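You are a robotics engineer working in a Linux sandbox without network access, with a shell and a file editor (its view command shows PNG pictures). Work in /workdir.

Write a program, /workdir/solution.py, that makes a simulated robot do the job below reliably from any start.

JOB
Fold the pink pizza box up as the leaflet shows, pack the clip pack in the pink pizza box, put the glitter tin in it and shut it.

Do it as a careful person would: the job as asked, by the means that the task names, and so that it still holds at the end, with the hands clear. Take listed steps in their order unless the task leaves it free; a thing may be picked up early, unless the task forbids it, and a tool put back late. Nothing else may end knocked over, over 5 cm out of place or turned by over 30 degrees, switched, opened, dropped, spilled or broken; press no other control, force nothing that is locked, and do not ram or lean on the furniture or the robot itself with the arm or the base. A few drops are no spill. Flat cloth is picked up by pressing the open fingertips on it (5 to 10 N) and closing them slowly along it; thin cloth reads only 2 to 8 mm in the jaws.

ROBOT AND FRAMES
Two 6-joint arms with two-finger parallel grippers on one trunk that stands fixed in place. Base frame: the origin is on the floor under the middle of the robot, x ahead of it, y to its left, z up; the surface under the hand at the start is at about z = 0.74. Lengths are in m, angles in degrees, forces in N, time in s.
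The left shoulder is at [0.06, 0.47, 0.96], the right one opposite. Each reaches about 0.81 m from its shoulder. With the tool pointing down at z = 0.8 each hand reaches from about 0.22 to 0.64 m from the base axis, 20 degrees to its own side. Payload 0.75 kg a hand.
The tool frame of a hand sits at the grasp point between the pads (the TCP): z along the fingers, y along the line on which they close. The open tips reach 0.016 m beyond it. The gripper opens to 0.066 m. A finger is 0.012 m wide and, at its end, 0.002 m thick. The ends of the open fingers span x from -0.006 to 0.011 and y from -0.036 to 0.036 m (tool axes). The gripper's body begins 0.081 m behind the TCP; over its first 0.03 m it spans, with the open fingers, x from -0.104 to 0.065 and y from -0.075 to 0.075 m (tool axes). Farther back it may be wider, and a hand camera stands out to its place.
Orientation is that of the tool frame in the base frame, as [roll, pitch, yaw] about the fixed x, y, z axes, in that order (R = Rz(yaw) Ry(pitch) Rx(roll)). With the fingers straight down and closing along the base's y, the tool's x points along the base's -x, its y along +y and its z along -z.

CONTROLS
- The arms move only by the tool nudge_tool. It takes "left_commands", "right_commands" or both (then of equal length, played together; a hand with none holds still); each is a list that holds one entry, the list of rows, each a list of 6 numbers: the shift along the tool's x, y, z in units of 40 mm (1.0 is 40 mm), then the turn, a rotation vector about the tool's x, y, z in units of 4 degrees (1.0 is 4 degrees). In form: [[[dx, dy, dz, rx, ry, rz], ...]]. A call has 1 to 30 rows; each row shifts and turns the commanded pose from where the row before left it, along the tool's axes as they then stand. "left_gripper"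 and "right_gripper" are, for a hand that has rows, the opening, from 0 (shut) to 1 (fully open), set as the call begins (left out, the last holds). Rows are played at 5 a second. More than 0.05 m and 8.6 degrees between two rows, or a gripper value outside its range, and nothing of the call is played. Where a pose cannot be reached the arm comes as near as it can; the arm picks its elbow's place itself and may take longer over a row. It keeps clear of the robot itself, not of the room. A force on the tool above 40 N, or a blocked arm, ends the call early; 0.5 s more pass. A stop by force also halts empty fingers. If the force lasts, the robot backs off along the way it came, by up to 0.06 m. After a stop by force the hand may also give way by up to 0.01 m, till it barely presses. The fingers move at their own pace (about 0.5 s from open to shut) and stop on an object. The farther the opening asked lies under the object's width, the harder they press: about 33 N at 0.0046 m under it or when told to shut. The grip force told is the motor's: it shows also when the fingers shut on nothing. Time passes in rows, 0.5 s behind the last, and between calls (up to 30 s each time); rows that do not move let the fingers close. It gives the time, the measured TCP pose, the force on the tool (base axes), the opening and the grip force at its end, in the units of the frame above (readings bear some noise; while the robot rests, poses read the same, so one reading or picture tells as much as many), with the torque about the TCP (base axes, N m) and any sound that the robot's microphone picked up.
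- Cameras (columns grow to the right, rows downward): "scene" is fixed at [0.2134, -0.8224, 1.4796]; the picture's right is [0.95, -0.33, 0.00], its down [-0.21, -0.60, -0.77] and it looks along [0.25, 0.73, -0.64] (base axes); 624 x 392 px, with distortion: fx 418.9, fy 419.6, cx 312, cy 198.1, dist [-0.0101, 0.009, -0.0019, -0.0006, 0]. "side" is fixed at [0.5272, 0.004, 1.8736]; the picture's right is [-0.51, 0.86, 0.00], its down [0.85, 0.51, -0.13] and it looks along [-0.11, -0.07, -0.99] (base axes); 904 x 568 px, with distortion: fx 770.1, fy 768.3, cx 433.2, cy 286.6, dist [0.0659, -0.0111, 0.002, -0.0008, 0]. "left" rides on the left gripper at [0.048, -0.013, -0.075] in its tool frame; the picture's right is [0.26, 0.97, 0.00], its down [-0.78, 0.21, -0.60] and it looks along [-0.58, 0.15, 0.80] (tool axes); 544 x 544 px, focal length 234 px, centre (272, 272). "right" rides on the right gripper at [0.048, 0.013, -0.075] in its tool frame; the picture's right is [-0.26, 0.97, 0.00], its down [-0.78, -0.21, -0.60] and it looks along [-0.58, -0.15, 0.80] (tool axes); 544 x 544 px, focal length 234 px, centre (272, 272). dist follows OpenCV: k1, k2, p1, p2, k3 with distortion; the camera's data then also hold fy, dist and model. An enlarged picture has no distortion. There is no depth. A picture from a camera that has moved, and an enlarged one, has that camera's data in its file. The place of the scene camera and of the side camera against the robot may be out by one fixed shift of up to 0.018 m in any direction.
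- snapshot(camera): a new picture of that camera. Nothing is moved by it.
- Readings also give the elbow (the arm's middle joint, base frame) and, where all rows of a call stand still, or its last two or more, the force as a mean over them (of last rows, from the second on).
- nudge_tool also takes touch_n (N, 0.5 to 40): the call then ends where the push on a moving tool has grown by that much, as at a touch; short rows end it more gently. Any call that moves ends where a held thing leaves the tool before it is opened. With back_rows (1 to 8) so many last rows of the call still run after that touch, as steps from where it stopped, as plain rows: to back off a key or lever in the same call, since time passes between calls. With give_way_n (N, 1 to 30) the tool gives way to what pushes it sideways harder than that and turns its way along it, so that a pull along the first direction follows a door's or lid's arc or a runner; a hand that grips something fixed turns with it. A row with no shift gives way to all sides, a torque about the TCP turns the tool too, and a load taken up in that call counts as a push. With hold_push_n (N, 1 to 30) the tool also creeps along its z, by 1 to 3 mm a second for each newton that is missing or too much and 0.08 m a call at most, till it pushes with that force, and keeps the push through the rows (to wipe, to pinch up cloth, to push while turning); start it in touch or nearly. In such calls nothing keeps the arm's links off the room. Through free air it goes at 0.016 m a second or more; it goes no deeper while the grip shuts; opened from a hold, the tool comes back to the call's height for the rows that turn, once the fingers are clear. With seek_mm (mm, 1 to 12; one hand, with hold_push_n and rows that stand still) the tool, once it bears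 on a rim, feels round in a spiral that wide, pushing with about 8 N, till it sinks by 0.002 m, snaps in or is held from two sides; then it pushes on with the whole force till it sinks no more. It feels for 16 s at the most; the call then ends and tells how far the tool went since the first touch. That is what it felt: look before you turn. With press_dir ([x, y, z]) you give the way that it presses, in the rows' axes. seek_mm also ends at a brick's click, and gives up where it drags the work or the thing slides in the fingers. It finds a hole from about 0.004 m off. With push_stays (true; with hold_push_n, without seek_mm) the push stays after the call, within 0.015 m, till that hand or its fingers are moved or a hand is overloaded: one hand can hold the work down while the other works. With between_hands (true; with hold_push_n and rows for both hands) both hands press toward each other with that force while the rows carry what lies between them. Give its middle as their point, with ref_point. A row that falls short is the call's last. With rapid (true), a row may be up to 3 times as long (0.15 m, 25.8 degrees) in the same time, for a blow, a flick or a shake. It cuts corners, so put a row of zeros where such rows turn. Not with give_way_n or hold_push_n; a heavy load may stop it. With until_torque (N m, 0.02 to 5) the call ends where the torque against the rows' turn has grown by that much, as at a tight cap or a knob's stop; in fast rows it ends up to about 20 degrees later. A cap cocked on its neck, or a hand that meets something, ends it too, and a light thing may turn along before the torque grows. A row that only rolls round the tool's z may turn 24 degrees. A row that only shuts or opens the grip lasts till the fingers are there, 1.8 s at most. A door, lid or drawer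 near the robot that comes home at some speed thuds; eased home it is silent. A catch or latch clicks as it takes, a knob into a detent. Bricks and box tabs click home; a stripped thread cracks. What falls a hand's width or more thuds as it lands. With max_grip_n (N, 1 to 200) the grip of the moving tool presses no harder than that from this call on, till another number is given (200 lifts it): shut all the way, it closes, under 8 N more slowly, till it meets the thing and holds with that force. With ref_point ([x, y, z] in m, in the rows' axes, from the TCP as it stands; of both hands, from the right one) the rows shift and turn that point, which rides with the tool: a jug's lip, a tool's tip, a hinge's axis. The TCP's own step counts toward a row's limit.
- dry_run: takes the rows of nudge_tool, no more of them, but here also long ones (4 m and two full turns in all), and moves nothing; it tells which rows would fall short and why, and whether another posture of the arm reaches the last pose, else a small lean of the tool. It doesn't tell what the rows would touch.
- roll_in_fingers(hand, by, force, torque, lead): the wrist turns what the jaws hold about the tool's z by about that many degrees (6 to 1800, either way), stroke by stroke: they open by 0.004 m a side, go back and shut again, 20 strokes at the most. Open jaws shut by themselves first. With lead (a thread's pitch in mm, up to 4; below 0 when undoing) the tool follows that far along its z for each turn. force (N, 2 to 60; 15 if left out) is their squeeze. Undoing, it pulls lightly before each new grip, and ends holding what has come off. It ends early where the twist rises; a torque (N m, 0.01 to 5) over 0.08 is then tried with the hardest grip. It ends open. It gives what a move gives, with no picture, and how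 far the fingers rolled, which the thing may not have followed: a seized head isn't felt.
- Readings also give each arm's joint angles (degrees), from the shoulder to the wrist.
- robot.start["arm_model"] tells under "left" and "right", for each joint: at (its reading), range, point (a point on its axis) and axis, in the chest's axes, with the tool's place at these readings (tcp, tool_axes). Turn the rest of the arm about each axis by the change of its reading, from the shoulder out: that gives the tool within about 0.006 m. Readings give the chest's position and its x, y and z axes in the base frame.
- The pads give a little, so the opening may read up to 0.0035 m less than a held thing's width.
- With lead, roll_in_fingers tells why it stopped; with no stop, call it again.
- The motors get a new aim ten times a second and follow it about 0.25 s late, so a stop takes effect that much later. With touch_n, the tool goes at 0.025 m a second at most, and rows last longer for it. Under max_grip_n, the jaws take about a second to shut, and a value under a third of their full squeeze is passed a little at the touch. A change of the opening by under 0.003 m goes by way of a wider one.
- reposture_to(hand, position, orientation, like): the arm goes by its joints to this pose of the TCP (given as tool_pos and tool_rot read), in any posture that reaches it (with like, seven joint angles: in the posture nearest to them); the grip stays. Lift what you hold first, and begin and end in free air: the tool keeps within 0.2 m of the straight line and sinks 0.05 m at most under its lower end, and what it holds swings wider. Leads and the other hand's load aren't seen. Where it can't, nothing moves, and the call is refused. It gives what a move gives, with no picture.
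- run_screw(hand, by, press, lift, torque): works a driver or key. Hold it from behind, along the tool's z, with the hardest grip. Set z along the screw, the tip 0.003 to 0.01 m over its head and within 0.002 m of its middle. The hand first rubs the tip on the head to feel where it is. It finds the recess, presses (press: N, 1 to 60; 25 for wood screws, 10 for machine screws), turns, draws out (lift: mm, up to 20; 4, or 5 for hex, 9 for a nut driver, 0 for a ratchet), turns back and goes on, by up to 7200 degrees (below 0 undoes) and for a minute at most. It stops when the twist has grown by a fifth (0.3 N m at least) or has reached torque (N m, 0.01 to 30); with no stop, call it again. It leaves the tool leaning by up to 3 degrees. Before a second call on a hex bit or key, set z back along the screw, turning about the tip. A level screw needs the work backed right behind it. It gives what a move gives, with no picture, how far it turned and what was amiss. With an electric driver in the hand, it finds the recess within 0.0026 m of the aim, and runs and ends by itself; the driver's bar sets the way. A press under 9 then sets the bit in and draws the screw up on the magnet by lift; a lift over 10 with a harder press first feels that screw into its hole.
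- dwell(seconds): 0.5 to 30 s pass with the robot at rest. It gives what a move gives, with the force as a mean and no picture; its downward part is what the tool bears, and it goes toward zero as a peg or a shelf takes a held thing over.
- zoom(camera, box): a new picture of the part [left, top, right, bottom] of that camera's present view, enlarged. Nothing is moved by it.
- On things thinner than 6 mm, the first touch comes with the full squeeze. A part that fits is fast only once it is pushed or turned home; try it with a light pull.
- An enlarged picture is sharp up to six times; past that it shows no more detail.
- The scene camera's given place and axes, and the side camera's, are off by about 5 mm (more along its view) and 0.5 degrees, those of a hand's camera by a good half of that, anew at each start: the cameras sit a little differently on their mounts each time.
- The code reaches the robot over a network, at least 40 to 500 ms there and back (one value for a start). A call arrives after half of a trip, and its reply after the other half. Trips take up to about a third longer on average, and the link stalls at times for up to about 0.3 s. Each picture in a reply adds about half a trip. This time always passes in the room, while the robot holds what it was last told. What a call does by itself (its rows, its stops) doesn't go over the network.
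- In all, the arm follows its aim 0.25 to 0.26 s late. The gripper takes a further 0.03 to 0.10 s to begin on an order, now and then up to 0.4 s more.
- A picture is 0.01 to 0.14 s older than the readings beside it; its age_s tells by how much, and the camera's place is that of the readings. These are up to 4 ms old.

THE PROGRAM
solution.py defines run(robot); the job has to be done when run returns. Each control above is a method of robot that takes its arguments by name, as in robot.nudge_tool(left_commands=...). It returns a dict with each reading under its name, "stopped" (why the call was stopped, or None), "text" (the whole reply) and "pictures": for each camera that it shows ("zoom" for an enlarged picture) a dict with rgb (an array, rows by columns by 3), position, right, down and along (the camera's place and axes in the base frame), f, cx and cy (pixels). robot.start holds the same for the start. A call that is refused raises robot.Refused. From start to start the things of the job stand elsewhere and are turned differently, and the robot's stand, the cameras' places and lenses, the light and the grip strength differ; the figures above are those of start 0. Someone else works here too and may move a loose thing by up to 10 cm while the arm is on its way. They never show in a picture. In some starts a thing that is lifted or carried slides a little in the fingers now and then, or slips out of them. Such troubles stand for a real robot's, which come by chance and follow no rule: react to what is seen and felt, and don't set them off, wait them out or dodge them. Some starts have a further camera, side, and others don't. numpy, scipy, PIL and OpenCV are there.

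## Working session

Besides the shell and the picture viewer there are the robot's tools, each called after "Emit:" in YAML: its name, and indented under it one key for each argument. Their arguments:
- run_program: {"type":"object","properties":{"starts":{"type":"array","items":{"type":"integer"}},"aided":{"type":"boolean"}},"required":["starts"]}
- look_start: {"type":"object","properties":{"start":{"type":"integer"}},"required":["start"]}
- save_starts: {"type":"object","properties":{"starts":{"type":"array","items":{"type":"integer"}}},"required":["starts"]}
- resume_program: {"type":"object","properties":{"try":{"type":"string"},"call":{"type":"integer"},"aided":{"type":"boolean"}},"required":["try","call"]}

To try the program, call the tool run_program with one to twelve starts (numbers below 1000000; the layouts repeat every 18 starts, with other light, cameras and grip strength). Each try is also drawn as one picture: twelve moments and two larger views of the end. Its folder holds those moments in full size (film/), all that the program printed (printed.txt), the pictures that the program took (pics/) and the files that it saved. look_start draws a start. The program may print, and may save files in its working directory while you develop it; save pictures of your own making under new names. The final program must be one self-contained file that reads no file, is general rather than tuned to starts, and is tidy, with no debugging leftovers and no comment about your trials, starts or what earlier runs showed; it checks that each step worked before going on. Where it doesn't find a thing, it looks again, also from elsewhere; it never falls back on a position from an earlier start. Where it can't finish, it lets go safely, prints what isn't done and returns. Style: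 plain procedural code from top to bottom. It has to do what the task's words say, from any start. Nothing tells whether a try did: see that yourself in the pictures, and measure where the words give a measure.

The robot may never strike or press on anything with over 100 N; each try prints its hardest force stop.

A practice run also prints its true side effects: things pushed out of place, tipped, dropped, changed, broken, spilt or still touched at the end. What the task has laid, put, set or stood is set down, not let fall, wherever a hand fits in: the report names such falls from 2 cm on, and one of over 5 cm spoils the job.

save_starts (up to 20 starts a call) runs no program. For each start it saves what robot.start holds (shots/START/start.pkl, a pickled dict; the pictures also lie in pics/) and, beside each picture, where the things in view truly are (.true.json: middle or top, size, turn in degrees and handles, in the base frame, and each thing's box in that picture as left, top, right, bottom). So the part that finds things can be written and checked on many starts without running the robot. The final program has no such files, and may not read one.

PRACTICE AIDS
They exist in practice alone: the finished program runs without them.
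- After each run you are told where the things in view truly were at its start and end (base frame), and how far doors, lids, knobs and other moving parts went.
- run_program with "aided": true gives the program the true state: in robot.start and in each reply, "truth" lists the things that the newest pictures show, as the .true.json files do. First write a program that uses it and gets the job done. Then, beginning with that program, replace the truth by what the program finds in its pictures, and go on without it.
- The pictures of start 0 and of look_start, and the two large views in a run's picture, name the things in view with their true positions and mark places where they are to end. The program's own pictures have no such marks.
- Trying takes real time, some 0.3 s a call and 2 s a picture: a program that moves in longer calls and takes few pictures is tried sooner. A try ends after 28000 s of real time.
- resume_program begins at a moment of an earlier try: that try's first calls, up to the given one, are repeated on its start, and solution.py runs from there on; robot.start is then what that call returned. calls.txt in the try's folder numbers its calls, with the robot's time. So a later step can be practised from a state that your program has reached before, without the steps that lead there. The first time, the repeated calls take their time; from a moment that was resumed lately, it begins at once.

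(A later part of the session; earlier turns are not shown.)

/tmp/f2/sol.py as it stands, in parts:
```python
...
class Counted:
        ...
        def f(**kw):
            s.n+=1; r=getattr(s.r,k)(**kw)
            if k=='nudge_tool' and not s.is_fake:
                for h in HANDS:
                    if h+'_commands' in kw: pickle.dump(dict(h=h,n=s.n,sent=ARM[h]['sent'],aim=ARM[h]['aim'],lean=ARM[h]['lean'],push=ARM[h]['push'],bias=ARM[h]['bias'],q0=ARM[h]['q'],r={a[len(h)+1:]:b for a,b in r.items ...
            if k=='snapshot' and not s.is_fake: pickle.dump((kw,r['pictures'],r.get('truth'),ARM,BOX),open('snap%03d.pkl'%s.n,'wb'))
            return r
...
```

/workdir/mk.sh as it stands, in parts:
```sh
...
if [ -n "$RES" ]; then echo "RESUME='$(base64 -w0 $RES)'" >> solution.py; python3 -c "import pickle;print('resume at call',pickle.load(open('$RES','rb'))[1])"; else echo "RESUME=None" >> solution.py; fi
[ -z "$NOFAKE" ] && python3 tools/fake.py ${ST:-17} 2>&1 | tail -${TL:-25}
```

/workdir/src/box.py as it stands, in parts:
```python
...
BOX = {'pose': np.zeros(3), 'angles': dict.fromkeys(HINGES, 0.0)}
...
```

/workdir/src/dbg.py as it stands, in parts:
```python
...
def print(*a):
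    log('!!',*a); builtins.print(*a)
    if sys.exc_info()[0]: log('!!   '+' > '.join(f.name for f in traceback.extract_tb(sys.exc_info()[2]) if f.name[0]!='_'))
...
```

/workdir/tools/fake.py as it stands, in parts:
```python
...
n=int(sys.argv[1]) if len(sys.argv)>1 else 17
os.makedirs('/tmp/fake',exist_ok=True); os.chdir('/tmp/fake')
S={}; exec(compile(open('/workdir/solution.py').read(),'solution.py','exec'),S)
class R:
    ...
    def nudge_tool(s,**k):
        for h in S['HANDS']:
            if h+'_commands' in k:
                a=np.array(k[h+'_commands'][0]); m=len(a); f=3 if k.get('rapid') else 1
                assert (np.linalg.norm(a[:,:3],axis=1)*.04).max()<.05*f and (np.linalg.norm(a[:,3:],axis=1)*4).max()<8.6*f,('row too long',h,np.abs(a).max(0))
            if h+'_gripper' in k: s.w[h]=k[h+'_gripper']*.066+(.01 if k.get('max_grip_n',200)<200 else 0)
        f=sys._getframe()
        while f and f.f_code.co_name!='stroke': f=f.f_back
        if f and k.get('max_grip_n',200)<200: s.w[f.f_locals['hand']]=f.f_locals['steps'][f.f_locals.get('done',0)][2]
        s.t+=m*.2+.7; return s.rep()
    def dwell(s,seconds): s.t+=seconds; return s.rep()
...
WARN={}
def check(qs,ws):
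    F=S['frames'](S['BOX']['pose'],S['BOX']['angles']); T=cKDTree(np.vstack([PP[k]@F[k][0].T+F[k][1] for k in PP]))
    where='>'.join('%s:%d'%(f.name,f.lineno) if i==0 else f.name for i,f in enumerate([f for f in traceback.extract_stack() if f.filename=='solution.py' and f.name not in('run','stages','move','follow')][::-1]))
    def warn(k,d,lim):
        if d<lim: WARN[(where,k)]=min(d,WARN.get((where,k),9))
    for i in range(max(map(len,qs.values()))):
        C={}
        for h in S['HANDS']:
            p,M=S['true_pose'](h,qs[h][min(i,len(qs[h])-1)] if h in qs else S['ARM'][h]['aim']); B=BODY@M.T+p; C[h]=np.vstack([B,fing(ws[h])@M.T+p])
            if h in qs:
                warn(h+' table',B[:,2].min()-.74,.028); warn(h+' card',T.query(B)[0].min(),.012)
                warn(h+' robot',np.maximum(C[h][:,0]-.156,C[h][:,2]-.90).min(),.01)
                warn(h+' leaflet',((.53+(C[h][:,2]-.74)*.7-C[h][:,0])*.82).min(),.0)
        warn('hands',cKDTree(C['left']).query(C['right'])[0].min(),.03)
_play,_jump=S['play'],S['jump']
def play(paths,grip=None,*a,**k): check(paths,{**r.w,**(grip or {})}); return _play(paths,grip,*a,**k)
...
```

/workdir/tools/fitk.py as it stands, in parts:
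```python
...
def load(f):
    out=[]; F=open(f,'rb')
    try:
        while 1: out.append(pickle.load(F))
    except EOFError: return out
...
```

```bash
    return easiest(hand, choices, least=0.3 if steps[0, 0] > 50 else -1)[0][1]


def bear(hand, inner, out, R, width, force):
    """Stand the inner fingertip on the card; gives the push to ask for so that it presses with this force."""
    move(hand, [jaws(inner + EZ * height, out, R, -2, width) for height in (0.052, 0.012)], step=0.022, twist=7.5,
         grip=width, max_grip_n=200)
    move(hand, [jaws(inner + EZ * height, out, R, -2, width) for height in (0.005, 0.001, 0, 0)], push=np.outer([0, 0, -8, -15], EZ))
    if true_pose(hand)[0][2] > inner[2] + 0.015:
        raise Setback('the %s hand came down on the flap' % hand)
    return float(np.clip(18 + force - ARM[hand]['force'][2], 8, force + 5))


def first_stroke(hand, hinge, out, R, length, force, squeeze, pull, short):
    """Pinch a flap that lies flat on the table by its edge, and lift it."""
    inset = 0.007 if pull is None else 0.012
    inner, width = hinge - out * inset + EZ * (0.003 + tip_down(R)), inset + length
    press = bear(hand, inner, out, R, min(OPEN, width + 0.009), force)
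    if pull is None:
        move(hand, [jaws(inner, out, R, -2, width + 0.009)], push=[0, 0, -press])
        move(hand, [jaws(inner, out, R, -2, width)], grip=width - 0.016, max_grip_n=squeeze, rest=2)
        rolls, pull = [-4.4, -4.4, -1.4], 0
    else:
        inner, width, rolls = inner + out * 0.002, width - 0.002, []
        follow(hand, [jaws(inner, out, R, roll, width) for roll in (-2, -2, -4.2, -4.2, -2.4, -2.4)],
               [-EZ * press - out * pull * part for part in (0, 0, 0, 0.4, 0.8, 1)], grip=width - 0.001)
    follow(hand, [jaws(inner, out, R, roll, width - 0.002) for roll in rolls + list(np.linspace(0, 33, 7)[1:])],
           [-EZ * press - out * pull], grip=length - short, max_grip_n=squeeze)
    ease_off(hand, inner, out, R)


def stroke(hand, inner, out, R, steps, force):
    """Bend a flap that already stands off the table farther, by rolling the hand and closing the jaws."""
    press = bear(hand, inner, out, R, min(OPEN, steps[0, 2] + 0.009), force)
    if move(hand, [jaws(inner, out, R, -2, steps[0, 2])], grip=steps[0, 2] - (0.016 if steps[0, 0] < 12 else 0.008),
            push=[0, 0, -press], max_grip_n=12, rest=2):
        shift, done = max(ARM[hand]['width'] - steps[0, 2] - 0.002, -0.005), 0
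        rolled = int(np.argmax(steps[:, 1] > steps[-1, 1] - 0.1))
        for end in np.linspace(rolled, len(steps) - 1, 1 + int(np.ceil((len(steps) - rolled - 4) / 28))).astype(int):
            rows = np.linspace(done, end, 3 if done else 7).astype(int)[1:]
            poses, width = [jaws(inner, out, R, steps[k, 1], steps[k, 2] + shift) for k in rows], steps[end, 2] + shift
            if not move(hand, poses, twist=8.4, grip=min(ARM[hand]['grip'], width - 0.006), max_grip_n=15):
                break
            if ARM[hand]['width'] > width + 0.005:
                break
            done = end
    ease_off(hand, inner, out, R)


def ease_off(hand, inner, out, R):
    """Take the load off the rolled fingers, open them and lift them clear."""
    roll, width = np.degrees(np.arcsin(true_pose(hand)[1][:, 2] @ out)), ARM[hand]['width']
    count = 1 + int((OPEN - width) / np.interp(from_shoulder(hand, inner), [0.3, 0.45], [0.02, OPEN]))
    inner = inner + EZ * 0.002
    move(hand, [jaws(inner, out, R, roll, width)], push=[0, 0, -8], max_grip_n=6)
    for part in np.arange(1, count + 1) / count:
        opening = width + (OPEN - width) * part
        move(hand, [jaws(inner, out, R, roll * (1 - 0.4 * part), opening)], step=0.04, twist=8.4, grip=opening)
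    for _ in range(2):
        if move(hand, [jaws(inner + EZ * 0.006, out, R, roll * 0.4, OPEN), jaws(inner + EZ * 0.048, out, R, 0, OPEN)],
                step=0.03, twist=8.4, push=NO_PUSH, grip=OPEN, max_grip_n=200):
            break
    rise(hand, 0.13)


def crease(hand, name, spot, goal, bend, pinches):
    """Bend a flap, stroke by stroke, until it stays at the goal angle. False if it stands, but is out of reach."""
    point, axis, outline = PANELS[name][1:]
    outward = np.array([-axis[1], axis[0]])
    length, place = max((np.array(outline) - point) @ outward) / 1000, np.array(point) + spot * np.abs(axis)
    force, pinched = np.interp(from_shoulder(hand, at(*place, 0)), [0.25, 0.45], [24, 29]), 0
    for count in range(18):
        rest, out, overloads = max(0, BOX['angles'][name]), way(*outward, 0), WORLD['overloads']
        if rest > goal:
            return True
        flat = rest < (5 if count % 3 else 9)
        inset = 0.009 if flat else min(0.058 - length * np.cos(np.radians(rest)), length + 0.002)
        steps = stroke_plan(length, 0, inset, 38) if flat else stroke_plan(length, rest, inset, min(176, bend))
        try:
            R = stroke_tool(hand, at(*place, 3) - out * inset, out, steps)
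        except Setback:
            if rest < 50:
                raise
            return False
        if not count or not is_over(hand, (at(*place, 0), R), 0.06, 25):
            fly(hand, (at(*place, 0), R), 0.13)
        if count and flat:
            first_stroke(hand, at(*place, 0), out, R, length, force, *pinches[pinched % len(pinches)])
            pinched += 1
        elif count:
            stroke(hand, at(*place, 3) - out * inset + EZ * tip_down(R), out, R, steps, force - 4 * (rest > 12))
            bend += 4 * (rest > 55)
        force = max(21, force - 2 * (WORLD['overloads'] > overloads))
        look(hand, *place, swing(name, 0, 108), *[swing(ear, -60, 0) for ear in family(name)[1:] if rest > 25], here=True)
    raise Setback('the %s does not stay up' % name)


def against(point, normal, R, depth):
    """Pose at which the shut fingers touch a point from behind the normal, this far up from their tips."""
    n = unit(R.T @ normal * [1, 1, 0])
    reach = abs(n[1]) * (0.002 + 0.41 * depth) + abs(n[0]) * (0.005 + (0.2 if n[0] > 0 else 0.38) * depth)
    return point + R @ (EZ * depth - n * reach), R


def fold_ear(hand, side, end, bend):
    """Sweep an ear round its hinge with the shut fingertips."""
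    ear, point = '%s %s ear' % (side, end), np.array([SIGNS[side] * 149, 138 if end == 'front' else -138, 0])
    angles = np.r_[BOX['angles'][ear] - 22, np.linspace(BOX['angles'][ear], bend, 11)]
    edge = [on(ear, point, {ear: angle}) for angle in angles]
    normals = [unit(on(ear, point + EZ, {ear: angle}) - place) for angle, place in zip(angles, edge)]
    choices = []
    for tilt in (0, 8, 16, 24, 32, 40):
        for skew in (0, 35, -35):
            for roll in (0, 60, -60, 120, -120):
                R = leaning(hand, edge[5], tilt, roll, skew)
                choices.append(([against(place, normal, R, 0.022) for place, normal in zip(edge, normals)], tilt / 60))
    poses = easiest(hand, choices)
    fly(hand, poses[0], 0.08)
    move(hand, poses[:1], step=0.025, grip=0, max_grip_n=200)
    if true_pose(hand)[0][2] > poses[0][0][2] + 0.012:
        raise Setback('the %s hand came down on the %s' % (hand, ear))
    follow(hand, poses[1:], [normal * angle / 80 for angle, normal in zip(angles, normals)][1:], rest=1)
    move(hand, [poses[-3], lifted(poses[-5], 0.09)], step=0.025, push=NO_PUSH)


# The front wall, and the inner wall that rolls down over the ears.

# The leading fingertip's v and z, the tool's roll, the opening and the downward force, as the inner wall is rolled down.
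ROLL_PATH = [(100, 91, -38.5, 50, 1), (87, 84, -38.5, 50, 2.4), (81, 76, -40, 50, 3.4), (78, 68, -32.5, 50, 3.4),
             (88, 61, -38, 28, 6), (88, 44, -35, 28, 10), (74.5, 39, -9.4, 40, 3.4), (77, 27, 3, 34, 3.4), (80, 18, -1, 29, 2)]
LOCKED = {'front': 89.5, 'top': 81, 'inner': 98}
FRONT_GUESSES = [LOCKED] + [{'front': front, 'top': top, 'inner': inner} for front in range(0, 91, 7)
                            for top, inner in ((1, 1), (10, 5), (22, 10), (42, 10), (42, 35), (43, 62)) if front > 25 or top < 20]


def wall_point(distance, front, bend):
    """Point on the outside of the inner wall, and its inward normal, with the front wall and the roll at these angles."""
    angles = {'front': front, 'top': bend / 2, 'inner': bend / 2}
    point = on('inner', (0, 162.4 + distance, 0), angles)
    return point, unit(on('inner', (0, 162.4 + distance, 1), angles) - point)


def swung(pose, pivot, axis, angle):
    return pivot + about(axis, angle) @ (pose[0] - pivot), about(axis, angle) @ pose[1]


def raise_front(hand):
    """While the other hand lifts the blank by its far wall, get under the front wall; then bend it up."""
    points, choices, helper = [wall_point(33, front, 13) for front in (13, 24, 36, 48, 60, 72, 82)], [], other(hand)
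    for skew in (0, 15, -15, 30):
        out = about(EZ, skew) @ way(0, -1, 0)
        places = [at(40, 228, 17), at(40, 200, 15)] + [point - normal * 0.004 + way(0.04, 0, 0) for point, normal in points]
        choices.append(([(place, tool_axes(out - EZ * 1.1, -out)) for place in places], abs(skew) / 100))
    poses, held = easiest(hand, choices), aimed(helper)
    fly(hand, poses[0], 0.06)
    ARM[helper]['way down'] = [held]
    move(helper, [shifted(swung(held, at(-101.5, 0, 0), way(0, -1, 0), 10), EZ * 0.012)], step=0.012, twist=3, push=NO_PUSH)
    check_hold(helper)
    move(hand, poses[:2], step=0.015, grip=0, max_grip_n=200, rest=1)
    move(helper, [held], step=0.012, twist=3)
    ARM[helper]['way down'] = []
    move(helper, [held], push=[0, 0, -12])
    follow(hand, poses[2:], [normal * 1.5 for _, normal in points], rest=1)
    move(hand, [poses[-3], poses[-4], shifted(poses[-4], way(0, 0.03, 0.03))], step=0.025, push=NO_PUSH)


def roll_front(hand):
    """One fingertip brings the inner wall over the ears and down while the other one stays before the front wall."""
    front, bend = BOX['angles']['front'], BOX['angles']['top'] + BOX['angles']['inner']
    if bend < 60:
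        stages = [(wall_point(40, angle, max(bend, least))[0], -38.5, 0.05) for angle, least in np.linspace((front, 0), (66, 24), 3)]
        path = ROLL_PATH
    else:
        stages = [(on('front', (0, 146, 0), {'front': angle}) + way(0, -0.046, 0.042), -42, 0.062) for angle in np.linspace(front, 86, 5)]
        path = ROLL_PATH[4:]
    stages += [(at(0, v, z), roll, width / 1000) for v, z, roll, width, _ in path]
    choices = []
    for side in (1, -1):
        for tilt in (0, 0.15, 0.3, 0.45):
            R = tool_axes(way(tilt, 0, -1), way(side, 0, 0))
            poses = [jaws(lead, way(0, 1, 0), R, roll, width) for lead, roll, width in stages]
            choices.append(([shifted(poses[0], way(0, 0.022, 0))] + poses + [(at(0, 102, 12), R)], tilt))
    poses = easiest(hand, choices)
    fly(hand, shifted(poses[0], way(0, 0.015, 0)), 0.12)
    move(hand, poses[:1], grip=stages[0][2], max_grip_n=200)
    follow(hand, poses[1:6], [way(0, -0.4 * k, -0.15 * k * k * (bend < 60)) for k in range(5)], rest=1)
    for pose, (_, _, _, width, force) in zip(poses[6:-1], ROLL_PATH[-len(poses[6:-1]):]):
        move(hand, [pose], step=0.008, twist=5, grip=width / 1000, push=way(0, -1.2, -force))
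        if true_pose(hand)[0][2] > pose[0][2] + 0.016:
            raise Setback('the inner wall does not go down')
    seat_tabs(hand, poses[-1][1])


def seat_tabs(hand, R):
    """Squeeze the foot of the rolled wall, rocking the fingers so that the tabs ride over the floor and drop in."""
    def pose(roll, width):
        return jaws(at(0, 108, 12), way(0, -1, 0), R, roll, width)

    ARM[hand]['holds'] = 'front'
    move(hand, [pose(-3, 0.022)], grip=0, max_grip_n=200, push=NO_PUSH, rest=2)
    for roll in (7, -5, 10, -6, 12, -8, 14, -9, 14, -10):
        move(hand, [pose(roll, ARM[hand]['width'])], twist=4, rest=1)
        if roll < 0 and (ARM[hand]['width'] < 0.0096 or WORLD['clicked']):
            break
    move(hand, [pose(-5, ARM[hand]['width'])], max_grip_n=8, push=[0, 0, -8], rest=1)
    check_hold(hand)
    BOX['angles'].update(LOCKED)


def press_tabs(hand):
    """Press on top of the rolled wall, beside the hand that holds it, until the tabs click home."""
    def pose(u, v, tilt, bearing, roll):
        out = about(EZ, bearing) @ way(0, 1, 0)
        R = tool_axes(out * np.tan(np.radians(tilt)) - EZ, -out) @ about(EZ, roll)
        return at(u, v, 54) + R @ (np.clip(R[2] * 5, -1, 1) * [0.005, 0.002, 0]), R

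    ways = [(u, tilt, np.sign(u) * bearing, roll) for u in (80, -80) for tilt in (30, 40, 50) for bearing in (20, 40, 60, 80)
            for roll in (0, 45, -45, 90, -90, 135, -135)]
    choices = [([pose(u, 102, *rest), lifted(pose(u, 102, *rest), 0.11)], rest[0] / 100) for u, *rest in ways]
    release(hand)
    chosen = easiest(hand, choices)
    u, *rest = next(option for option, (poses, _) in zip(ways, choices) if poses is chosen)
    fly(hand, chosen[0])
    look(hand, 0, 0, here=True)
    fly(hand, pose(u, 102, *rest))
    for v, force in ((102, 16), (99.5, 20), (104.5, 24), (102, 26)):
        top = pose(u, v, *rest)
        move(hand, [shifted(top, EZ * 0.012), top], grip=0, max_grip_n=200)
        move(hand, [top, top, top], push=[0, 0, -force], rest=1)
        move(hand, [top, shifted(top, EZ * 0.015)], push=NO_PUSH)
        if WORLD['clicked']:
            break
    rise(hand, 0.11)


# The back wall and the lid.

# Distance from the lid's hinge, angle of the back wall and of the lid, tilt of the tool, forward and downward force.
LID_PATH = [(120, 60, 28, 50, 1, 0), (60, 64, 24, 50, 2, 0), (24, 68, 20, 50, 2, 0), (24, 80, 22, 50, 2, 0),
            (24, 91, 27, 48, 3, 1), (25, 92, 42, 44, 3, 4), (30, 91, 54, 40, 3, 4), (50, 90, 62, 36, 3, 3),
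            (80, 90, 67, 32, 2, 2), (115, 90, 71, 30, 1, 1.5), (150, 90, 74, 30, 1, 1), (150, 90, 84, 30, 0, 2),
            (160, 90, 90, 30, 0, 10)]
OPEN_LID_GUESSES = [{'back': back, 'lid': lid} for back in range(0, 61, 5) for lid in (-10, -2, 6, 14) if back + lid > -3]
LID_GUESSES = ([{'lid': lid, 'back': 89} for lid in (90, 86, 82, 78, 74, 70, 64, 58, 50)]
               + [{'lid': lid, 'back': back} for back in range(20, 81, 10) for lid in range(0, 61, 10)])


def lid_point(distance, back, lid):
    """Point on the outside of the lid, and its inward normal, with the back wall and the lid at these angles."""
    angles = {'back': back, 'lid': lid}
    point = on('lid', (0, -155.8 - distance, 0), angles)
    return point, unit(on('lid', (0, -155.8 - distance, 1), angles) - point)


def lid_poses(hand, back, lid, path):
    """Poses of the shut fingertips: two that lead behind the lid, those that bring it to the path, and the path's."""
    if back + lid < 60:
        states = [(185, *angles, 50) for angles in np.linspace((back, lid), (55, 30), 5)[1:]]
        under = lid_point(203, back, lid)[0] + way(0, 0.012, -0.022)
        entry = [under - way(0, 0.045, 0), under]
    else:
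        states, (point, normal) = [], lid_point(120, back, lid)
        entry = [point - normal * 0.05, point - normal * 0.01]
    states += path
    places, choices = entry + [point - normal * 0.004 for point, normal in (lid_point(*state[:3]) for state in states)], []
    for skew in (0, -20, -40):
        out = about(EZ, skew) @ way(0, 1, 0)
        choices.append(([(place, tool_axes(out * np.tan(np.radians(state[3])) - EZ, out))
                         for place, state in zip(places, states[:1] * 2 + states)], -skew / 100))
    return easiest(hand, choices, max(2, len(places) - 7))


def raise_back(hand):
    """While the other hand tips the box by its front wall, get under the lid; then push the back wall upright."""
    poses, helper = lid_poses(hand, 13, 7, LID_PATH[:5]), other(hand)
    start, held = shifted(poses[0], way(0, -0.03, 0)), aimed(helper)
    fly(hand, start, 0.12)
    ARM[helper]['way down'] = [held]
    move(helper, [swung(held, at(0, 108, 0), way(-1, 0, 0), 27)], twist=3.5, push=NO_PUSH, rest=2)
    check_hold(helper)
    move(hand, [start, shifted(poses[1], way(0, 0.02, 0))], grip=0, max_grip_n=200)
    move(helper, [held], twist=3.5)
    ARM[helper]['way down'] = []
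    move(helper, [held], push=[0, 0, -8])
    move(hand, poses[2:10], step=0.03)
    move(hand, poses[10:], step=0.008, push=way(0, 3, -1), rest=1)
    move(hand, poses[-2:4:-1] + [shifted(poses[5], way(0, -0.13, 0))], step=0.025, push=NO_PUSH)
    rise(hand, 0.25)


def backstop(hand):
    """Stand the open fingertips on the table before the front wall, so that the box cannot slide forward."""
    choices = [([(at(0, 115, 0), tool_axes(way(lean, -np.tan(np.radians(tilt)), -1), way(0, 1, 0)))], abs(tilt - 38) / 50 + abs(lean))
               for tilt in (30, 38, 46) for lean in (0, -0.1, 0.1)]
    stand_on(hand, *easiest(hand, choices)[0], 10)


def shut_lid(hand):
    """Push the lid over from behind, near its hinge first, while the other hand guides the flap in; then press it down."""
    back, lid, helper = BOX['angles']['back'], BOX['angles']['lid'], other(hand)
    path = [state for state in LID_PATH[:-3] if state[1] + state[2] > back + lid] + LID_PATH[-3:]
    poses, pushed = lid_poses(hand, back, lid, path), path[-9:]
    fly(hand, poses[0], max(0.25, box_height() + 0.05))
    move(hand, poses[:-len(pushed)], step=0.03, grip=0, max_grip_n=200)
    for pose, state in zip(poses[-len(pushed):-2], pushed):
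        move(hand, [pose], step=0.012, push=way(0, state[4], -state[5]))
    R = aimed(helper)[1]
    move(helper, [(at(0, 118, 30), R), (at(0, 138, 50), R)], step=0.025, push=NO_PUSH)
    move(helper, [(at(0, 138, 72), R)], grip=0)
    move(helper, [(at(0, 91, 72), R)], step=0.012)
    move(hand, [poses[-2]], step=0.008, push=[0, 0, -path[-2][5]], rest=1)
    move(helper, [(at(0, 140, 80), R)])
    move(hand, [poses[-1]], step=0.008, push=[0, 0, -path[-1][5]], rest=2)
    move(hand, [lifted(poses[-1], 0.075)], step=0.008, push=[0, 0, 0])


# The goods.

# Where the fingertips stand (x, y) and the bearing of the camera's side, for one view of the table after the other.
TABLE_VIEWS = [(0.45, 0.3, 90), (0.33, 0.2, 130), (0.52, 0.22, 160), (0.38, 0.42, 90), (0.36, 0.04, 110)]


def locate(hand, name):
    """The middle and the heading of a thing, wherever it lies on this hand's side of the table."""
    for x, y, bearing in TABLE_VIEWS:
        side, point = about(EZ, bearing) @ EX, np.array([x, y, TABLE + 0.26])
        fly(hand, (point, tool_axes(-side * 0.15 - EZ, side)))
        open_jaws(hand)
        found = find_good(take_picture(hand), name, point - side * 0.08, 0.28)
        if found:
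            return found
    raise Setback('the %s is not found' % name)


def carry_poses(hand, centre, headings, spots):
    """Where the hand takes a thing, lifts it, has it over the box and sets it down."""
    choices = []
    for tilt in (0, 0.15, 0.3, 0.45, 0.6):
        for heading in headings:
            for u, v, turned in spots:
                for side in (1, -1):
                    along, ahead = about(EZ, heading) @ EX, about(EZ, turned) @ way(1, 0, 0)
                    take = (centre + EZ * 0.011, tool_axes(along * tilt - EZ, along * side))
                    put = (at(u, v, 8), tool_axes(ahead * tilt - EZ, ahead * side))
                    choices.append(([take, lifted(take, 0.085), lifted(put, 0.085), put], tilt))
    return easiest(hand, choices)


def stow(hand, name, turns, spots):
    """Carry a thing into the box and set it down at one of these spots; gives where it then lies (u, v in mm)."""
    found = locate(hand, name)
    for count in range(5):
        take, over, above, put = carry_poses(hand, found[0], found[1] * (name == 'clip pack') + np.array(turns), spots)
        if count and is_over(hand, take, 0.015, 10):
            break
        fly(hand, take)
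        found = find_good(take_picture(hand), name, found[0], 0.12) or locate(hand, name)
    else:
        raise Setback('the %s does not stay in view' % name)
    move(hand, [lifted(take, 0.05), take], step=0.015, rest=1)
    if true_pose(hand)[0][2] > take[0][2] + 0.006:
        raise Setback('the fingers did not get down beside the %s' % name)
    ARM[hand]['holds'] = name
    move(hand, [take], grip=0, max_grip_n=25, rest=3)
    check_hold(hand)
    for pose, way_down in ((over, [take]), (above, [over, take]), (put, [above, over, take])):
        arrived = move(hand, [pose], step=0.015 if pose is put else 0.025, twist=8, rest=1)
        ARM[hand]['way down'] = way_down if ARM[hand]['width'] > 0.04 else []
        check_hold(hand)
        if not arrived or true_pose(hand)[0][2] > pose[0][2] + 0.017:
            raise Setback('the %s met something on its way' % name)
    ARM[hand]['way down'] = []
    release(hand)
    centre, heading = find_good(take_picture(hand), name, put[0], 0.1) or locate(hand, name)
    corners = np.array([(a, b, 0) for a in (1, -1) for b in (1, -1)]) * np.r_[GOODS[name][0], 0] @ about(EZ, heading).T
    corners = (corners + 1000 * (centre - at(0, 0, 0))) @ turn([0, 0, BOX['pose'][2]])
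    if np.abs(corners[:, :2]).max() > 90:
        raise Setback('the %s does not lie well inside the box' % name)
    return corners[:, :2].mean(0)
E
cat > src/job.py <<'E'


# The steps of the job. Each one looks first, leaves out what is done, and checks its work, so it can be run again.

# Place of the fingertips (x, distance to the hand's own side, height), tilt and roll, for the views of the flat blank.
FLAT_VIEWS = [(0.36, 0.2, 0.2, 0, 0), (0.41, 0.16, 0.17, 15, 70), (0.34, 0.22, 0.14, 20, -60),
              (0.42, 0.16, 0.2, -8, 20), (0.36, 0.16, 0.12, 25, 140), (0.38, 0.2, 0.16, 0, -130)]
# Poses of the box at which the arms have room for each part of the work.
SIDE_PLACES = {'near': (0.405, -0.19, -0.07), 'far': (0.36, -0.19, 0)}
FRONT_EAR_PLACES = {'near': (0.405, -0.19, -0.07), 'far': (0.335, -0.2, 0)}
ROLL_PLACE = (0.335, -0.105, 0)
LID_PLACES = {'near': (0.41, -0.1, -0.03), 'far': (0.365, -0.1, 0)}
PACKING_PLACE = (0.39, -0.095, 0)


def require(condition, trouble):
    if not condition:
        raise Setback(trouble)


def find_blank(attempt):
    for hand in HANDS:
        point = np.array([0.33, SIDE[hand] * 0.2, TABLE + 0.24])
        fly(hand, (point, leaning(hand, point, 0)))
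    shots = []
    for x, aside, height, tilt, roll in FLAT_VIEWS:
        for hand in HANDS:
            point = np.array([x - 0.015 * attempt, SIDE[hand] * aside - 0.045 - 0.025 * attempt, TABLE + height])
            fly(hand, (point, leaning(hand, point, tilt, roll)))
        shots += [take_picture(hand) for hand in HANDS]
    BOX['pose'] = np.array([x, -0.1, 0])
    BOX['pose'] = search(shots)
    calibrate(shots)
    require(calibrate(shots) >= 3, 'the flat blank is not seen clearly')


def side_walls(attempt):
    def tow(wall, goal):
        release('left')
        hold_wall('right', wall, 0, goal)
        release('right')

    if attempt:
        look('right', 0, -30, swing('near', 0, 96), swing('far', 0, 96))
    park('right')
    for side in ('near', 'far') if BOX['pose'][0] > 0.42 else ('far', 'near'):
        standing = max(SIGNS, key=BOX['angles'].get)
        if BOX['angles'][side] > 82:
            continue
        if BOX['angles'][standing] > 60:
            tow(standing, SIDE_PLACES[side])
        pin('left', 185, 35)
        if not crease('right', side, -60, 82, 173, WALL_PINCHES):
            tow(side, SIDE_PLACES[side])
            pin('left', 185, 35)
            require(crease('right', side, -60, 82, 173, WALL_PINCHES), 'the %s wall is out of reach' % side)
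    release('left')


def front_ears(attempt):
    for side in ('near', 'far'):
        ear = side + ' front ear'
        look('left', 0, 110, swing(ear, -60, 108))
        if BOX['angles'][ear] < 72:
            if side == 'near' and BOX['pose'][0] < 0.385:
                hold_wall('right', 'far', 0, FRONT_EAR_PLACES[side])
                release('right')
                look('left', 0, 110)
            hold_wall('right', side, 12, FRONT_EAR_PLACES[side])
            look('left', 0, 110, swing(ear, -60, 108))
            fold_ear('left', side, 'front', 162 + 4 * attempt)
            look('left', 0, 110, swing(ear, -60, 108))
            require(BOX['angles'][ear] > 72, 'the %s does not stay in' % ear)


def front_wall(attempt):
    look('left', 0, 110, FRONT_GUESSES)
    if BOX['angles']['front'] < 22:
        hold_wall('right', 'far', 12, FRONT_EAR_PLACES['far'])
        look('left', 0, 110)
        raise_front('left')
        look('left', 0, 110, FRONT_GUESSES)
        require(BOX['angles']['front'] > 22, 'the front wall does not stay up')


def inner_wall(attempt):
    if attempt:
        look('left', 0, 80, FRONT_GUESSES)
    if BOX['angles']['front'] > 80 and BOX['angles']['top'] + BOX['angles']['inner'] > 160:
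        hold_wall('left', 'front', 8, ROLL_PLACE)
    else:
        WORLD['clicked'] = False
        if np.abs((BOX['pose'] - ROLL_PLACE) * [1, 1, 0.2]).max() > 0.015:
            hold_wall('right', 'far', 12, ROLL_PLACE)
        release('right')
        pin('right', -45, 45)
        look('left', 0, 110, FRONT_GUESSES)
        roll_front('left')
    if not WORLD['clicked']:
        press_tabs('right')
    release('left')
    park('right')
    look('left', 0, 60, FRONT_GUESSES)
    require(BOX['angles']['front'] > 80 and WORLD['clicked'], 'the tabs have not clicked home')


def back_ears(attempt):
    if attempt:
        look('left', 0, 60)
    for side in ('far', 'near'):
        ear = side + ' back ear'
        hold_wall('left', 'front', 8, LID_PLACES[side], *LID_PLACES.values())
        look('right', 0, -150, swing(ear, -60, 108))
        if BOX['angles'][ear] < 76:
            fold_ear('right', side, 'back', 165 + 3 * attempt)
            look('right', 0, -150, swing(ear, -60, 108))
            require(BOX['angles'][ear] > 76, 'the %s does not stay in' % ear)


def wings_and_flap(attempt):
    if attempt:
        look('right', 0, -200, swing('near wing', 0, 108), swing('far wing', 0, 108), swing('flap', 0, 108))
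        look('left', 0, 60)
    for name, side, spot, goal, bend, pinches in (('near wing', 'near', -230, 82, 165, WING_PINCHES),
                                                  ('far wing', 'far', -230, 82, 165, WING_PINCHES),
                                                  ('flap', 'far', 0, 70, 148, WALL_PINCHES)):
        if BOX['angles'][name] < goal:
            hold_wall('left', 'front', 8, LID_PLACES[side], *LID_PLACES.values())
            require(crease('right', name, spot - 20 * attempt, goal, bend, pinches), 'the %s is out of reach' % name)


def back_wall(attempt):
    if attempt:
        look('right', 0, -200, OPEN_LID_GUESSES)
        look('left', 0, 60)
    if BOX['angles']['back'] < 12:
        hold_wall('left', 'front', 8, PACKING_PLACE)
        look('right', 0, -200)
        raise_back('right')
        look('right', 0, -200, OPEN_LID_GUESSES)
        require(BOX['angles']['back'] > 12, 'the back wall has not taken its crease')
    hold_wall('left', 'front', 0, PACKING_PLACE)
    release('left')


def clip_pack(attempt):
    look('left', 0, 60)
    WORLD['pack'] = stow('left', 'clip pack', (0, 180), [(42, 15, -90), (-42, 15, -90)])


def glitter_tin(attempt):
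    look('left', 0, 60)
    stow('left', 'glitter tin', range(-135, 91, 45), [(-42 * np.sign(WORLD['pack'][0]), 35, -60)])


def lid(attempt):
    look('left', 0, 30, *([LID_GUESSES] if attempt else []))
    backstop('left')
    shut_lid('right')
    release('left')
    park('right')
    look('left', 0, 0, LID_GUESSES)
    require(BOX['angles']['back'] + BOX['angles']['lid'] > 175, 'the lid does not stay shut')


STEPS = [(find_blank, 'finding the blank'), (side_walls, 'the side walls'), (front_ears, 'the front ears'),
         (front_wall, 'the front wall'), (inner_wall, 'the inner wall and its tabs'), (back_ears, 'the back ears'),
         (wings_and_flap, "the lid's wings and flap"), (back_wall, 'the back wall'), (clip_pack, 'packing the clip pack'),
         (glitter_tin, 'putting in the glitter tin'), (lid, 'shutting the lid')]


def clear_hands():
    for hand in HANDS:
        try:
            release(hand)
            park(hand)
        except Setback as trouble:
            print('Could not clear the %s hand: %s.' % (hand, trouble))


def run(robot):
    set_up(robot)
    for number, (step, what) in enumerate(STEPS):
        for attempt in range(4):
            try:
                step(attempt)
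                break
            except Setback as trouble:
                print('Setback at %s: %s.' % (what, trouble))
                clear_hands()
        else:
            print('Not done: %s.' % '; '.join(left for _, left in STEPS[number:]))
            return
    clear_hands()
    print('The box is folded, packed and shut.')
E
cat > src/dbg.py <<'E'


# ---- development wrapper (not part of the final program)
import pickle, time, base64, sys, builtins, traceback, copy
np.set_printoptions(precision=1,suppress=True,linewidth=200)
SHORT={'right side':'near','left side':'far','right front ear':'near front ear','left front ear':'far front ear','right back ear':'near back ear','left back ear':'far back ear','front wall':'front','wall top':'top','inner wall':'inner','back wall':'back','lid':'lid','right lid wing':'near wing','left lid wing':'far wing','lid flap':'flap'}
DBG={'said':{},'reply':{},'true':{}}
def ab(k): return k if ' ' not in k else ''.join(w[0] for w in k.split())
def true_angles(truth): return {SHORT[t['name'][15:]]:t['now'] for t in truth if 'now' in t and t['name'][15:] in SHORT}
def true_box(truth):
    b=[t for t in truth if t['name']=='pink pizza box']
    return (b[0]['centre'],b[0]['yaw'],b[0]['tilt']) if b else None
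def local(p):
    b=BOX['pose']; return turn([0,0,-b[2]])@(p-[b[0],b[1],TABLE])*1000
_LOGF=open('log.txt','w')
def log(*a): builtins.print(*a,file=_LOGF,flush=True)
def print(*a):
    log('!!',*a); builtins.print(*a)
    if sys.exc_info()[0]: log('!!   '+' > '.join(f.name for f in traceback.extract_tb(sys.exc_info()[2]) if f.name[0]!='_'))
def caller(skip=('move','follow','play','_p','caller','say','_j','_u','_f','_e','<genexpr>')):
    f=sys._getframe()
    while f.f_code.co_name in skip: f=f.f_back
    return f.f_code.co_name
def say(tag,h):
    r=DBG['reply']; I=lambda v:','.join('%.0f'%x for x in v); truth=r.get('truth',[])
    s='%s n%d t%.0f %s %s e%s F%s w%.1f '%(tag,WORLD['robot'].n,r['time'],h[0],I(local(true_pose(h)[0])),I(local(true_pose(h)[0])-local(aimed(h)[0])),I(turn([0,0,-BOX['pose'][2]])@ARM[h]['force']),1000*ARM[h]['width'])
    ta=true_angles(truth); old=DBG['said']
    s+=' '.join('%s=%.0f'%(ab(k),v) for k,v in sorted(ta.items()) if abs(v-old.get(k,0))>1)
    old.update({k:v for k,v in ta.items() if abs(v-old.get(k,0))>1}); b=true_box(truth)
    if b: s+=' B%d,%d,%.0f'%(*(np.array(b[0][:2])*1000),b[1]%360-180)+(' z%d tilt%d'%(b[0][2]*1000-741,b[2]) if b[2] or b[0][2]>.743 else '')
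    if ARM[h]['holds'] in GOODS or tag in('stow',): s+=''.join(' %s%s'%(t['name'][0],I(np.r_[local(np.array(t['centre'])),t.get('tilt',0)])) for t in truth if t['name'] in GOODS)
    log(s)
class Counted:
    def __init__(s,r,n): s.r=r; s.n=n; s.start=r.start; s.Refused=r.Refused; s.is_fake=type(r).__name__=='R'
    def __getattr__(s,k):
        def _c(**kw):
            s.n+=1; r=getattr(s.r,k)(**kw)
            if k=='snapshot':
                DBG['truth']=r.get('truth',[])
                if not s.is_fake: pickle.dump((kw,{c:{a:b for a,b in p.items() if a!='rgb'} for c,p in r['pictures'].items()},r.get('truth'),ARM,BOX),open('snap%03d.pkl'%s.n,'wb'))
            else:
                DBG['reply']=r; odd=[l[:110] for l in r['text'].split('\n') if 'out of reach' in l or 'heard' in l]
                if r['stopped'] or odd: log('CUT' if r['stopped'] else 'NOTE','n%d'%s.n,(r['stopped'] or '')[11:85],*odd)
            return r
        return _c
_play,_jump,_update,_track,_set_up,_find,_easiest,_cal=play,jump,update_box,track,set_up,find_good,easiest,calibrate
def _p(hand,*a,**k):
    ok=_play(hand,*a,**k); say(caller(),hand); return ok
def _t(*a):
    DBG['seen']=_track(*a); return DBG['seen']
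def _u(shot,groups,slack):
    t=time.process_time(); old=dict(BOX['angles']); ok=_update(shot,groups,slack); s=DBG['seen']; ta=true_angles(DBG['truth']); b=true_box(DBG['truth']); sd=dict(zip(HINGES,np.sqrt(np.diag(s['covariance']))[9:]))
    loose=[n for g in groups for n in g[0]]
    if not WORLD['robot'].is_fake: pickle.dump((groups,slack),open('look%03d.pkl'%WORLD['robot'].n,'wb'))
    log('SEEN' if ok else 'UNSEEN','n%d'%WORLD['robot'].n,shot['hand'][0],'%d/%d'%(s['matched'].sum(),s['expected'].sum()),'P%d,%d,%.0f'%(*(s['pose'][:2]*1000),np.degrees(s['pose'][2])),'d%.0f,%.0f'%tuple((s['pose'][:2]-b[0][:2])*1000) if b else '',
        ' '.join('%s=%.0f%s%s'%(ab(n),s['angles'][n],'(%.0f)'%ta[n] if n in ta else '','~%.0f'%sd[n] if sd[n]>2.5 else '') for n in HINGES if n in loose or abs(s['angles'][n]-ta.get(n,old[n]))>4),'%.1fs'%(time.process_time()-t))
    return ok
def _f(shot,name,*a):
    r=_find(shot,name,*a); t=[x for x in DBG['truth'] if x['name']==name]
    log('GOOD n%d'%WORLD['robot'].n,name,r and (r[0][:2]*1000,round(r[1])),t and (np.array(t[0]['centre'])*1000,t[0]['yaw']+90,t[0].get('tilt'))); return r
def _e(hand,choices,shared=None,least=-1.0):
    c=_easiest(hand,choices,shared,least); r=1000*min(room(hand,p) for p in c[:shared]); e=ease(hand,c)
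    if r<8 or e<.5: log('TIGHT',hand,caller(),[x[0] is c for x in choices].index(True),'room %.0f ease %.2f'%(r,e))
    return c
def _k(shots):
    t=time.process_time(); n=_cal(shots); b=true_box(WORLD['robot'].start.get('truth',[])); log('CAL',n,BOX['pose']*[1000,1000,57.3],b and (np.array(b[0])*1000,b[1]%360-180),'%.0fs'%(time.process_time()-t)); return n
play,update_box,track,find_good,easiest,calibrate=_p,_u,_t,_f,_e,_k
def _wrap(f):
    def _s(attempt):
        f(attempt); pickle.dump((f.__name__,WORLD['robot'].n,ARM,BOX,{k:v for k,v in WORLD.items() if k!='robot'}),open('cp_%s.pkl'%f.__name__,'wb')); log('CP',f.__name__,WORLD['robot'].n,'t%.0f'%DBG['reply'].get('time',0))
    _s.name=f.__name__; return _s
STEPS[:]=[(_wrap(f),w) for f,w in STEPS]
def set_up(robot):
    DBG['reply']=robot.start
    if RESUME:
        name,n,a,b,w=pickle.loads(base64.b64decode(RESUME)); ARM.update(a); BOX.update(b); WORLD.update(w); del STEPS[:[f.name for f,_ in STEPS].index(name)+1]
        WORLD['robot']=Counted(robot,n)
    else: _set_up(robot); WORLD['robot']=Counted(robot,0)
E
cat > b.sh <<'E'
#!/bin/bash
# ./b.sh : development build (with logging); FINAL=1 : clean build
cd /workdir; cat src/arm.py src/box.py src/see.py src/moves.py src/job.py > solution.py
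[ -n "$FINAL" ] && exit
cat src/dbg.py $EXTRA >> solution.py
if [ -n "$RES" ]; then echo "RESUME='$(base64 -w0 $RES)'" >> solution.py; python3 -c "import pickle;print('resume at call',pickle.load(open('$RES','rb'))[1])"; else echo "RESUME=None" >> solution.py; fi
E
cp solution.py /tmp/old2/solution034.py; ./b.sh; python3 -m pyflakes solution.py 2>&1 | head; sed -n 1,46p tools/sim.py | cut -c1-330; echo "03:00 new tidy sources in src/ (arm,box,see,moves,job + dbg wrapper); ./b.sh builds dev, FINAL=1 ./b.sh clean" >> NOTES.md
```

```text
/dev/vda        252G  4.4G   77G   6% /
000_left.json
000_left.png
000_right.json
000_right.png
000_scene.json
000_scene.png
000_side.json
000_side.png
python3.13: No module named pyflakes
# my own rough dynamic stand-in (box + two soft arms) for designing moves offline
import sys,pickle,json,os,time,numpy as np,mujoco,cv2,traceback
from scipy.spatial.transform import Rotation
n=int(os.environ.get('ST',17)); OUT=os.environ.get('OUT','/tmp/fake'); os.makedirs(OUT,exist_ok=True)
S={}; exec(compile(open(os.environ.get('SOL','/workdir/solution.py')).read(),os.environ.get('SOL','solution.py'),'exec'),S) if os.chdir(OUT) is None else 0
E_=lambda k,d:float(os.environ.get(k,d))
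F=lambda v:' '.join('%.6g'%x for x in np.ravel(v))
ERR=np.array([E_('DU',0),E_('DV',0),E_('DZ',0)])/1000; S['TABLE']+=ERR[2]; S['E_']=E_
HANDS=S['HANDS']; PAN=S['PANELS']; K=S['STIFFNESS']
def rect(u0,u1,v0,v1): return [(u0,v0),(u1,v0),(u1,v1),(u0,v1)]
PIECES={k:[v[3]] for k,v in PAN.items()}
PIECES['base']=[rect(-101.5,101.5,-106.5,98),rect(-101.5,101.5,103,106.5),rect(-38,38,98,103),rect(74.5,101.5,98,103),rect(-101.5,-74.5,98,103)]
PIECES['inner']=[[(99,162.4),(96,209.5),(-96,209.5),(-99,162.4)]]+[[(s*73,209.5),(s*71,212.5),(s*41,212.5),(s*39,209.5)] for s in(1,-1)]
def build(start,pose):
    S['set_up'](start); A=S['ARM']; meshes=[]
    def mesh(v): meshes.append('<mesh name="m%d" vertex="%s"/>'%(len(meshes),F(v))); return 'm%d'%(len(meshes)-1)
    def panel(k):
        p,pt,ax,_=PAN[k]; s='<body name="%s"%s>'%(k,'' if p else ' pos="%s" euler="0 0 %f"'%(F([pose[0],pose[1],.74]),pose[2]))
        if p:
            o=np.array(PAN[k][3],float); d=np.abs((o-pt)@[-ax[1],ax[0]]); L=np.ptp((o@np.abs(ax))[d<d.min()+3])
            s+='<joint name="%s" pos="%s" axis="%s" stiffness="%f" damping="%f" armature="1e-4" frictionloss=".004" range="-1 3.1"/>'%(k,F(np.r_[pt,1.5]/1000),F(np.r_[ax,0]),E_('KH',.4)*L/206,.004*L/206)
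        else: s+='<freejoint name="base"/>'
        for o in PIECES[k]:
            o=np.array(o,float); s+='<geom type="mesh" mesh="%s" density="%f" friction="%f" contype="1" conaffinity="7"/>'%(mesh(np.array([[*q,z] for q in o for z in(0,3)])/1000),E_('RHO',160),E_('MU',.35))
        return s+''.join(panel(c) for c in PAN if PAN[c][0]==k)+'</body>'
    arms=''
    for h in HANDS:
        a=A[h]; T=a['tool']; tip=a['tip']; W=lambda v:np.array(v,float)*[1,1,-1]/1000@T.T+tip
        for j in range(6):
            arms+='<body name="%s%d" gravcomp="1"><inertial pos="%s" mass="%f" diaginertia=".002 .002 .002"/><joint name="%s%d" pos="%s" axis="%s" frictionloss="%f" damping="%f" armature=".03" solreffriction=".005 1" solimpfriction=".99 .999 .001"/>'%(h,j,F(a['points'][min(j+1,5)]),.6,h,j,F(a['points'][j]),F(a['axes'][j]),K[j]*n
        for x,y,z in(((-30,25),(-76,76),(88,117)),((25,62),(-28,28),(88,112)),((-125,-45),(-27,27),(110,155)),((-45,32),(-32,32),(117,216))):
            arms+='<geom name="%sbody%d" type="mesh" mesh="%s" mass="0" contype="%d" conaffinity="%d"/>'%(h,len(meshes),mesh(W([(i,j,k) for i in x for j in y for k in z])),*((2,4) if h=='left' else (4,2)))
        for s in(1,-1):
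            v=[(x,s*y,b) for b,xs,ys in((0,(-5,5),(0,2)),(47,(-23,14.5),(5,21)),(70,(-31,24),(7,26)),(90,(-31,24),(9,26))) for x in xs for y in ys]
            arms+='<body name="%sf%d" gravcomp="1"><joint name="%sf%d" type="slide" axis="%s" range="0 .033" damping="40" armature=".2"/><geom type="mesh" mesh="%s" mass=".04" friction="%f" condim="4" contype="%d" conaffinity="%d"/></body>'%(h,s,h,s,F(T[:,1]*s),mesh(W(v)),E_('MUF',.8),*((2,4) if h=='left' else (4,2)))
        arms+='</body>'*6
    body=panel('base')
    xml='''<mujoco><compiler angle="radian"/><option timestep=".002" tolerance="1e-7" integrator="implicitfast" cone="elliptic" impratio="10"><flag multiccd="enable"/></option>
    <default><geom solref=".005 1" solimp=".98 .999 .0005"/></default><asset>%s</asset><worldbody><geom name="table" type="plane" size="2 2 1" pos="0 0 .74" friction="%f" contype="7" conaffinity="7"/>%s%s</worldbody>
    <equality>%s</equality><actuator>%s</actuator></mujoco>'''%(''.join(meshes),E_('MU',.35),body,arms,''.join('<joint joint1="%sf1" joint2="%sf-1" solref=".005 1"/>'%(h,h) for h in HANDS),
      ''.join(''.join('<position joint="%s%d" kp="%f"/>'%(h,j,K[j]) for j in range(6))+'<position joint="%sf1" kp="28000" forcerange="-66 66"/>'%h for h in HANDS))
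    return mujoco.MjModel.from_xml_string(xml)
class R:
    class Refused(Exception): pass
    def __init__(s):
        s.start=pickle.load(open(f'/workdir/shots/{n}/start.pkl','rb')); s.start['truth']=json.load(open(f'/workdir/shots/{n}/pics/000_side.true.json'))['things']
```

```bash
cd /workdir && cp tools/fake.py /tmp/old2/fake.py && python3 - <<'E'
s=open('tools/fake.py').read()
a=s.index("            if h+'_gripper' in k"); b=s.index("        s.t+=m*.2")
s=s[:a]+'''            if h+'_gripper' in k: s.w[h]=max(k[h+'_gripper']*.066,{None:0,'floor':0,'near':.002,'far':.002,'front':.0085}.get(S['ARM'][h]['holds'],.05))
'''+s[b:]
s=s.replace("s.start['truth']=json.load(open(f'/workdir/shots/{n}/pics/000_side.true.json'))['things']","s.start['truth']=list({t['name']:t for g in glob.glob(f'/workdir/shots/{n}/pics/*.true.json') for t in json.load(open(g))['things']}.values())").replace("import sys,","import glob,sys,")
s=s.replace("not in('run','stages','move','follow')","not in('run','_s','_p','move','follow')")
a=s.index("_play,_jump=")
s=s[:a]+'''_play,_jump=S['play'],S['jump']; BOX=S['BOX']; A=BOX['angles']
def play(hand,path,grip=None,*a,**k): check({hand:path},{**r.w,**({} if grip is None else {hand:grip})}); return _play(hand,path,grip,*a,**k)
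def jump(h,q): check({h:np.linspace(S['ARM'][h]['aim'],q,15)},r.w); return _jump(h,q)
S['play'],S['jump']=play,jump
r=R(); T={t['name']:t for t in r.start['truth']}; b=T['pink pizza box']; G={k:(np.r_[T[k]['centre'][:2],.74],T[k]['yaw']+90) for k in S['GOODS']}
S.update(take_picture=lambda h:{'hand':h},update_box=lambda *a:True,calibrate=lambda s:6,search=lambda s:np.r_[b['centre'][:2],np.radians(b['yaw']%360-180)],find_good=lambda s,k,*a:G[k])
def after(name,f):
    g=S[name]
    def _w(*a,**k): x=g(*a,**k); f(sys._getframe(1).f_locals,*a); return x
    S[name]=_w
after('first_stroke',lambda L,*a:A.update({L['name']:17}))
after('stroke',lambda L,*a:A.update({L['name']:30 if A[L['name']]<25 else 71 if A[L['name']]<60 else 85}))
after('fold_ear',lambda L,h,side,end,b:A.update({side+' '+end+' ear':86}))
after('raise_front',lambda L,*a:A.update(front=36,top=1,inner=1))
after('press_tabs',lambda L,*a:S['WORLD'].update(clicked=True))
after('raise_back',lambda L,*a:A.update(back=24,lid=-2))
after('shut_lid',lambda L,*a:A.update(back=89,lid=90))
after('release',lambda L,*a:'put' in L and G.update({L['name']:(L['put'][0]*[1,1,0]+[0,0,.74],90+np.degrees(BOX['pose'][2]))}))
S['run'](r); print('fake ok t=%.0f calls=%d'%(r.t,r.calls)); print('; '.join('%s %s %.0f'%(k[0],k[1],v*1000) for k,v in WARN.items()) if os.environ.get('WARN') else '',''.join(l for l in open('log.txt') if l.startswith(('TIGHT','!!  '))))
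'''
s=s.replace("os.makedirs('/tmp/fake',exist_ok=True); os.chdir('/tmp/fake')","O=os.environ.get('OUT','/tmp/fake'); os.makedirs(O,exist_ok=True); os.chdir(O)")
open('tools/fake.py','w').write(s)
E
time WARN=1 python3 tools/fake.py 107 2>&1 | tail -30 | cut -c1-2500
```

```text
Setback at the inner wall and its tabs: the right hand cannot reach its work.
Setback at the inner wall and its tabs: the right hand cannot reach its work.
Setback at the inner wall and its tabs: the right hand cannot reach its work.
Setback at the inner wall and its tabs: the right hand cannot reach its work.
Not done: the inner wall and its tabs; the back ears; the lid's wings and flap; the back wall; packing the clip pack; putting in the glitter tin; shutting the lid.
fake ok t=301 calls=222
bear:876>first_stroke>crease>side_walls right leaflet -2; bear:878>first_stroke>crease>side_walls right leaflet -9; first_stroke:895>crease>side_walls right leaflet -6; bear:876>stroke>crease>side_walls right leaflet -2; bear:878>stroke>crease>side_walls right leaflet -9; stroke:912>crease>side_walls right table 24; ease_off:925>stroke>crease>side_walls right table 25; roll_front:1058>inner_wall left card 11; roll_front:1058>inner_wall hands 29 !!   run > inner_wall > press_tabs > easiest
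!!   run > inner_wall > press_tabs > easiest
!!   run > inner_wall > press_tabs > easiest
!!   run > inner_wall > press_tabs > easiest

real	0m40.114s
user	0m38.737s
sys	0m0.521s
```

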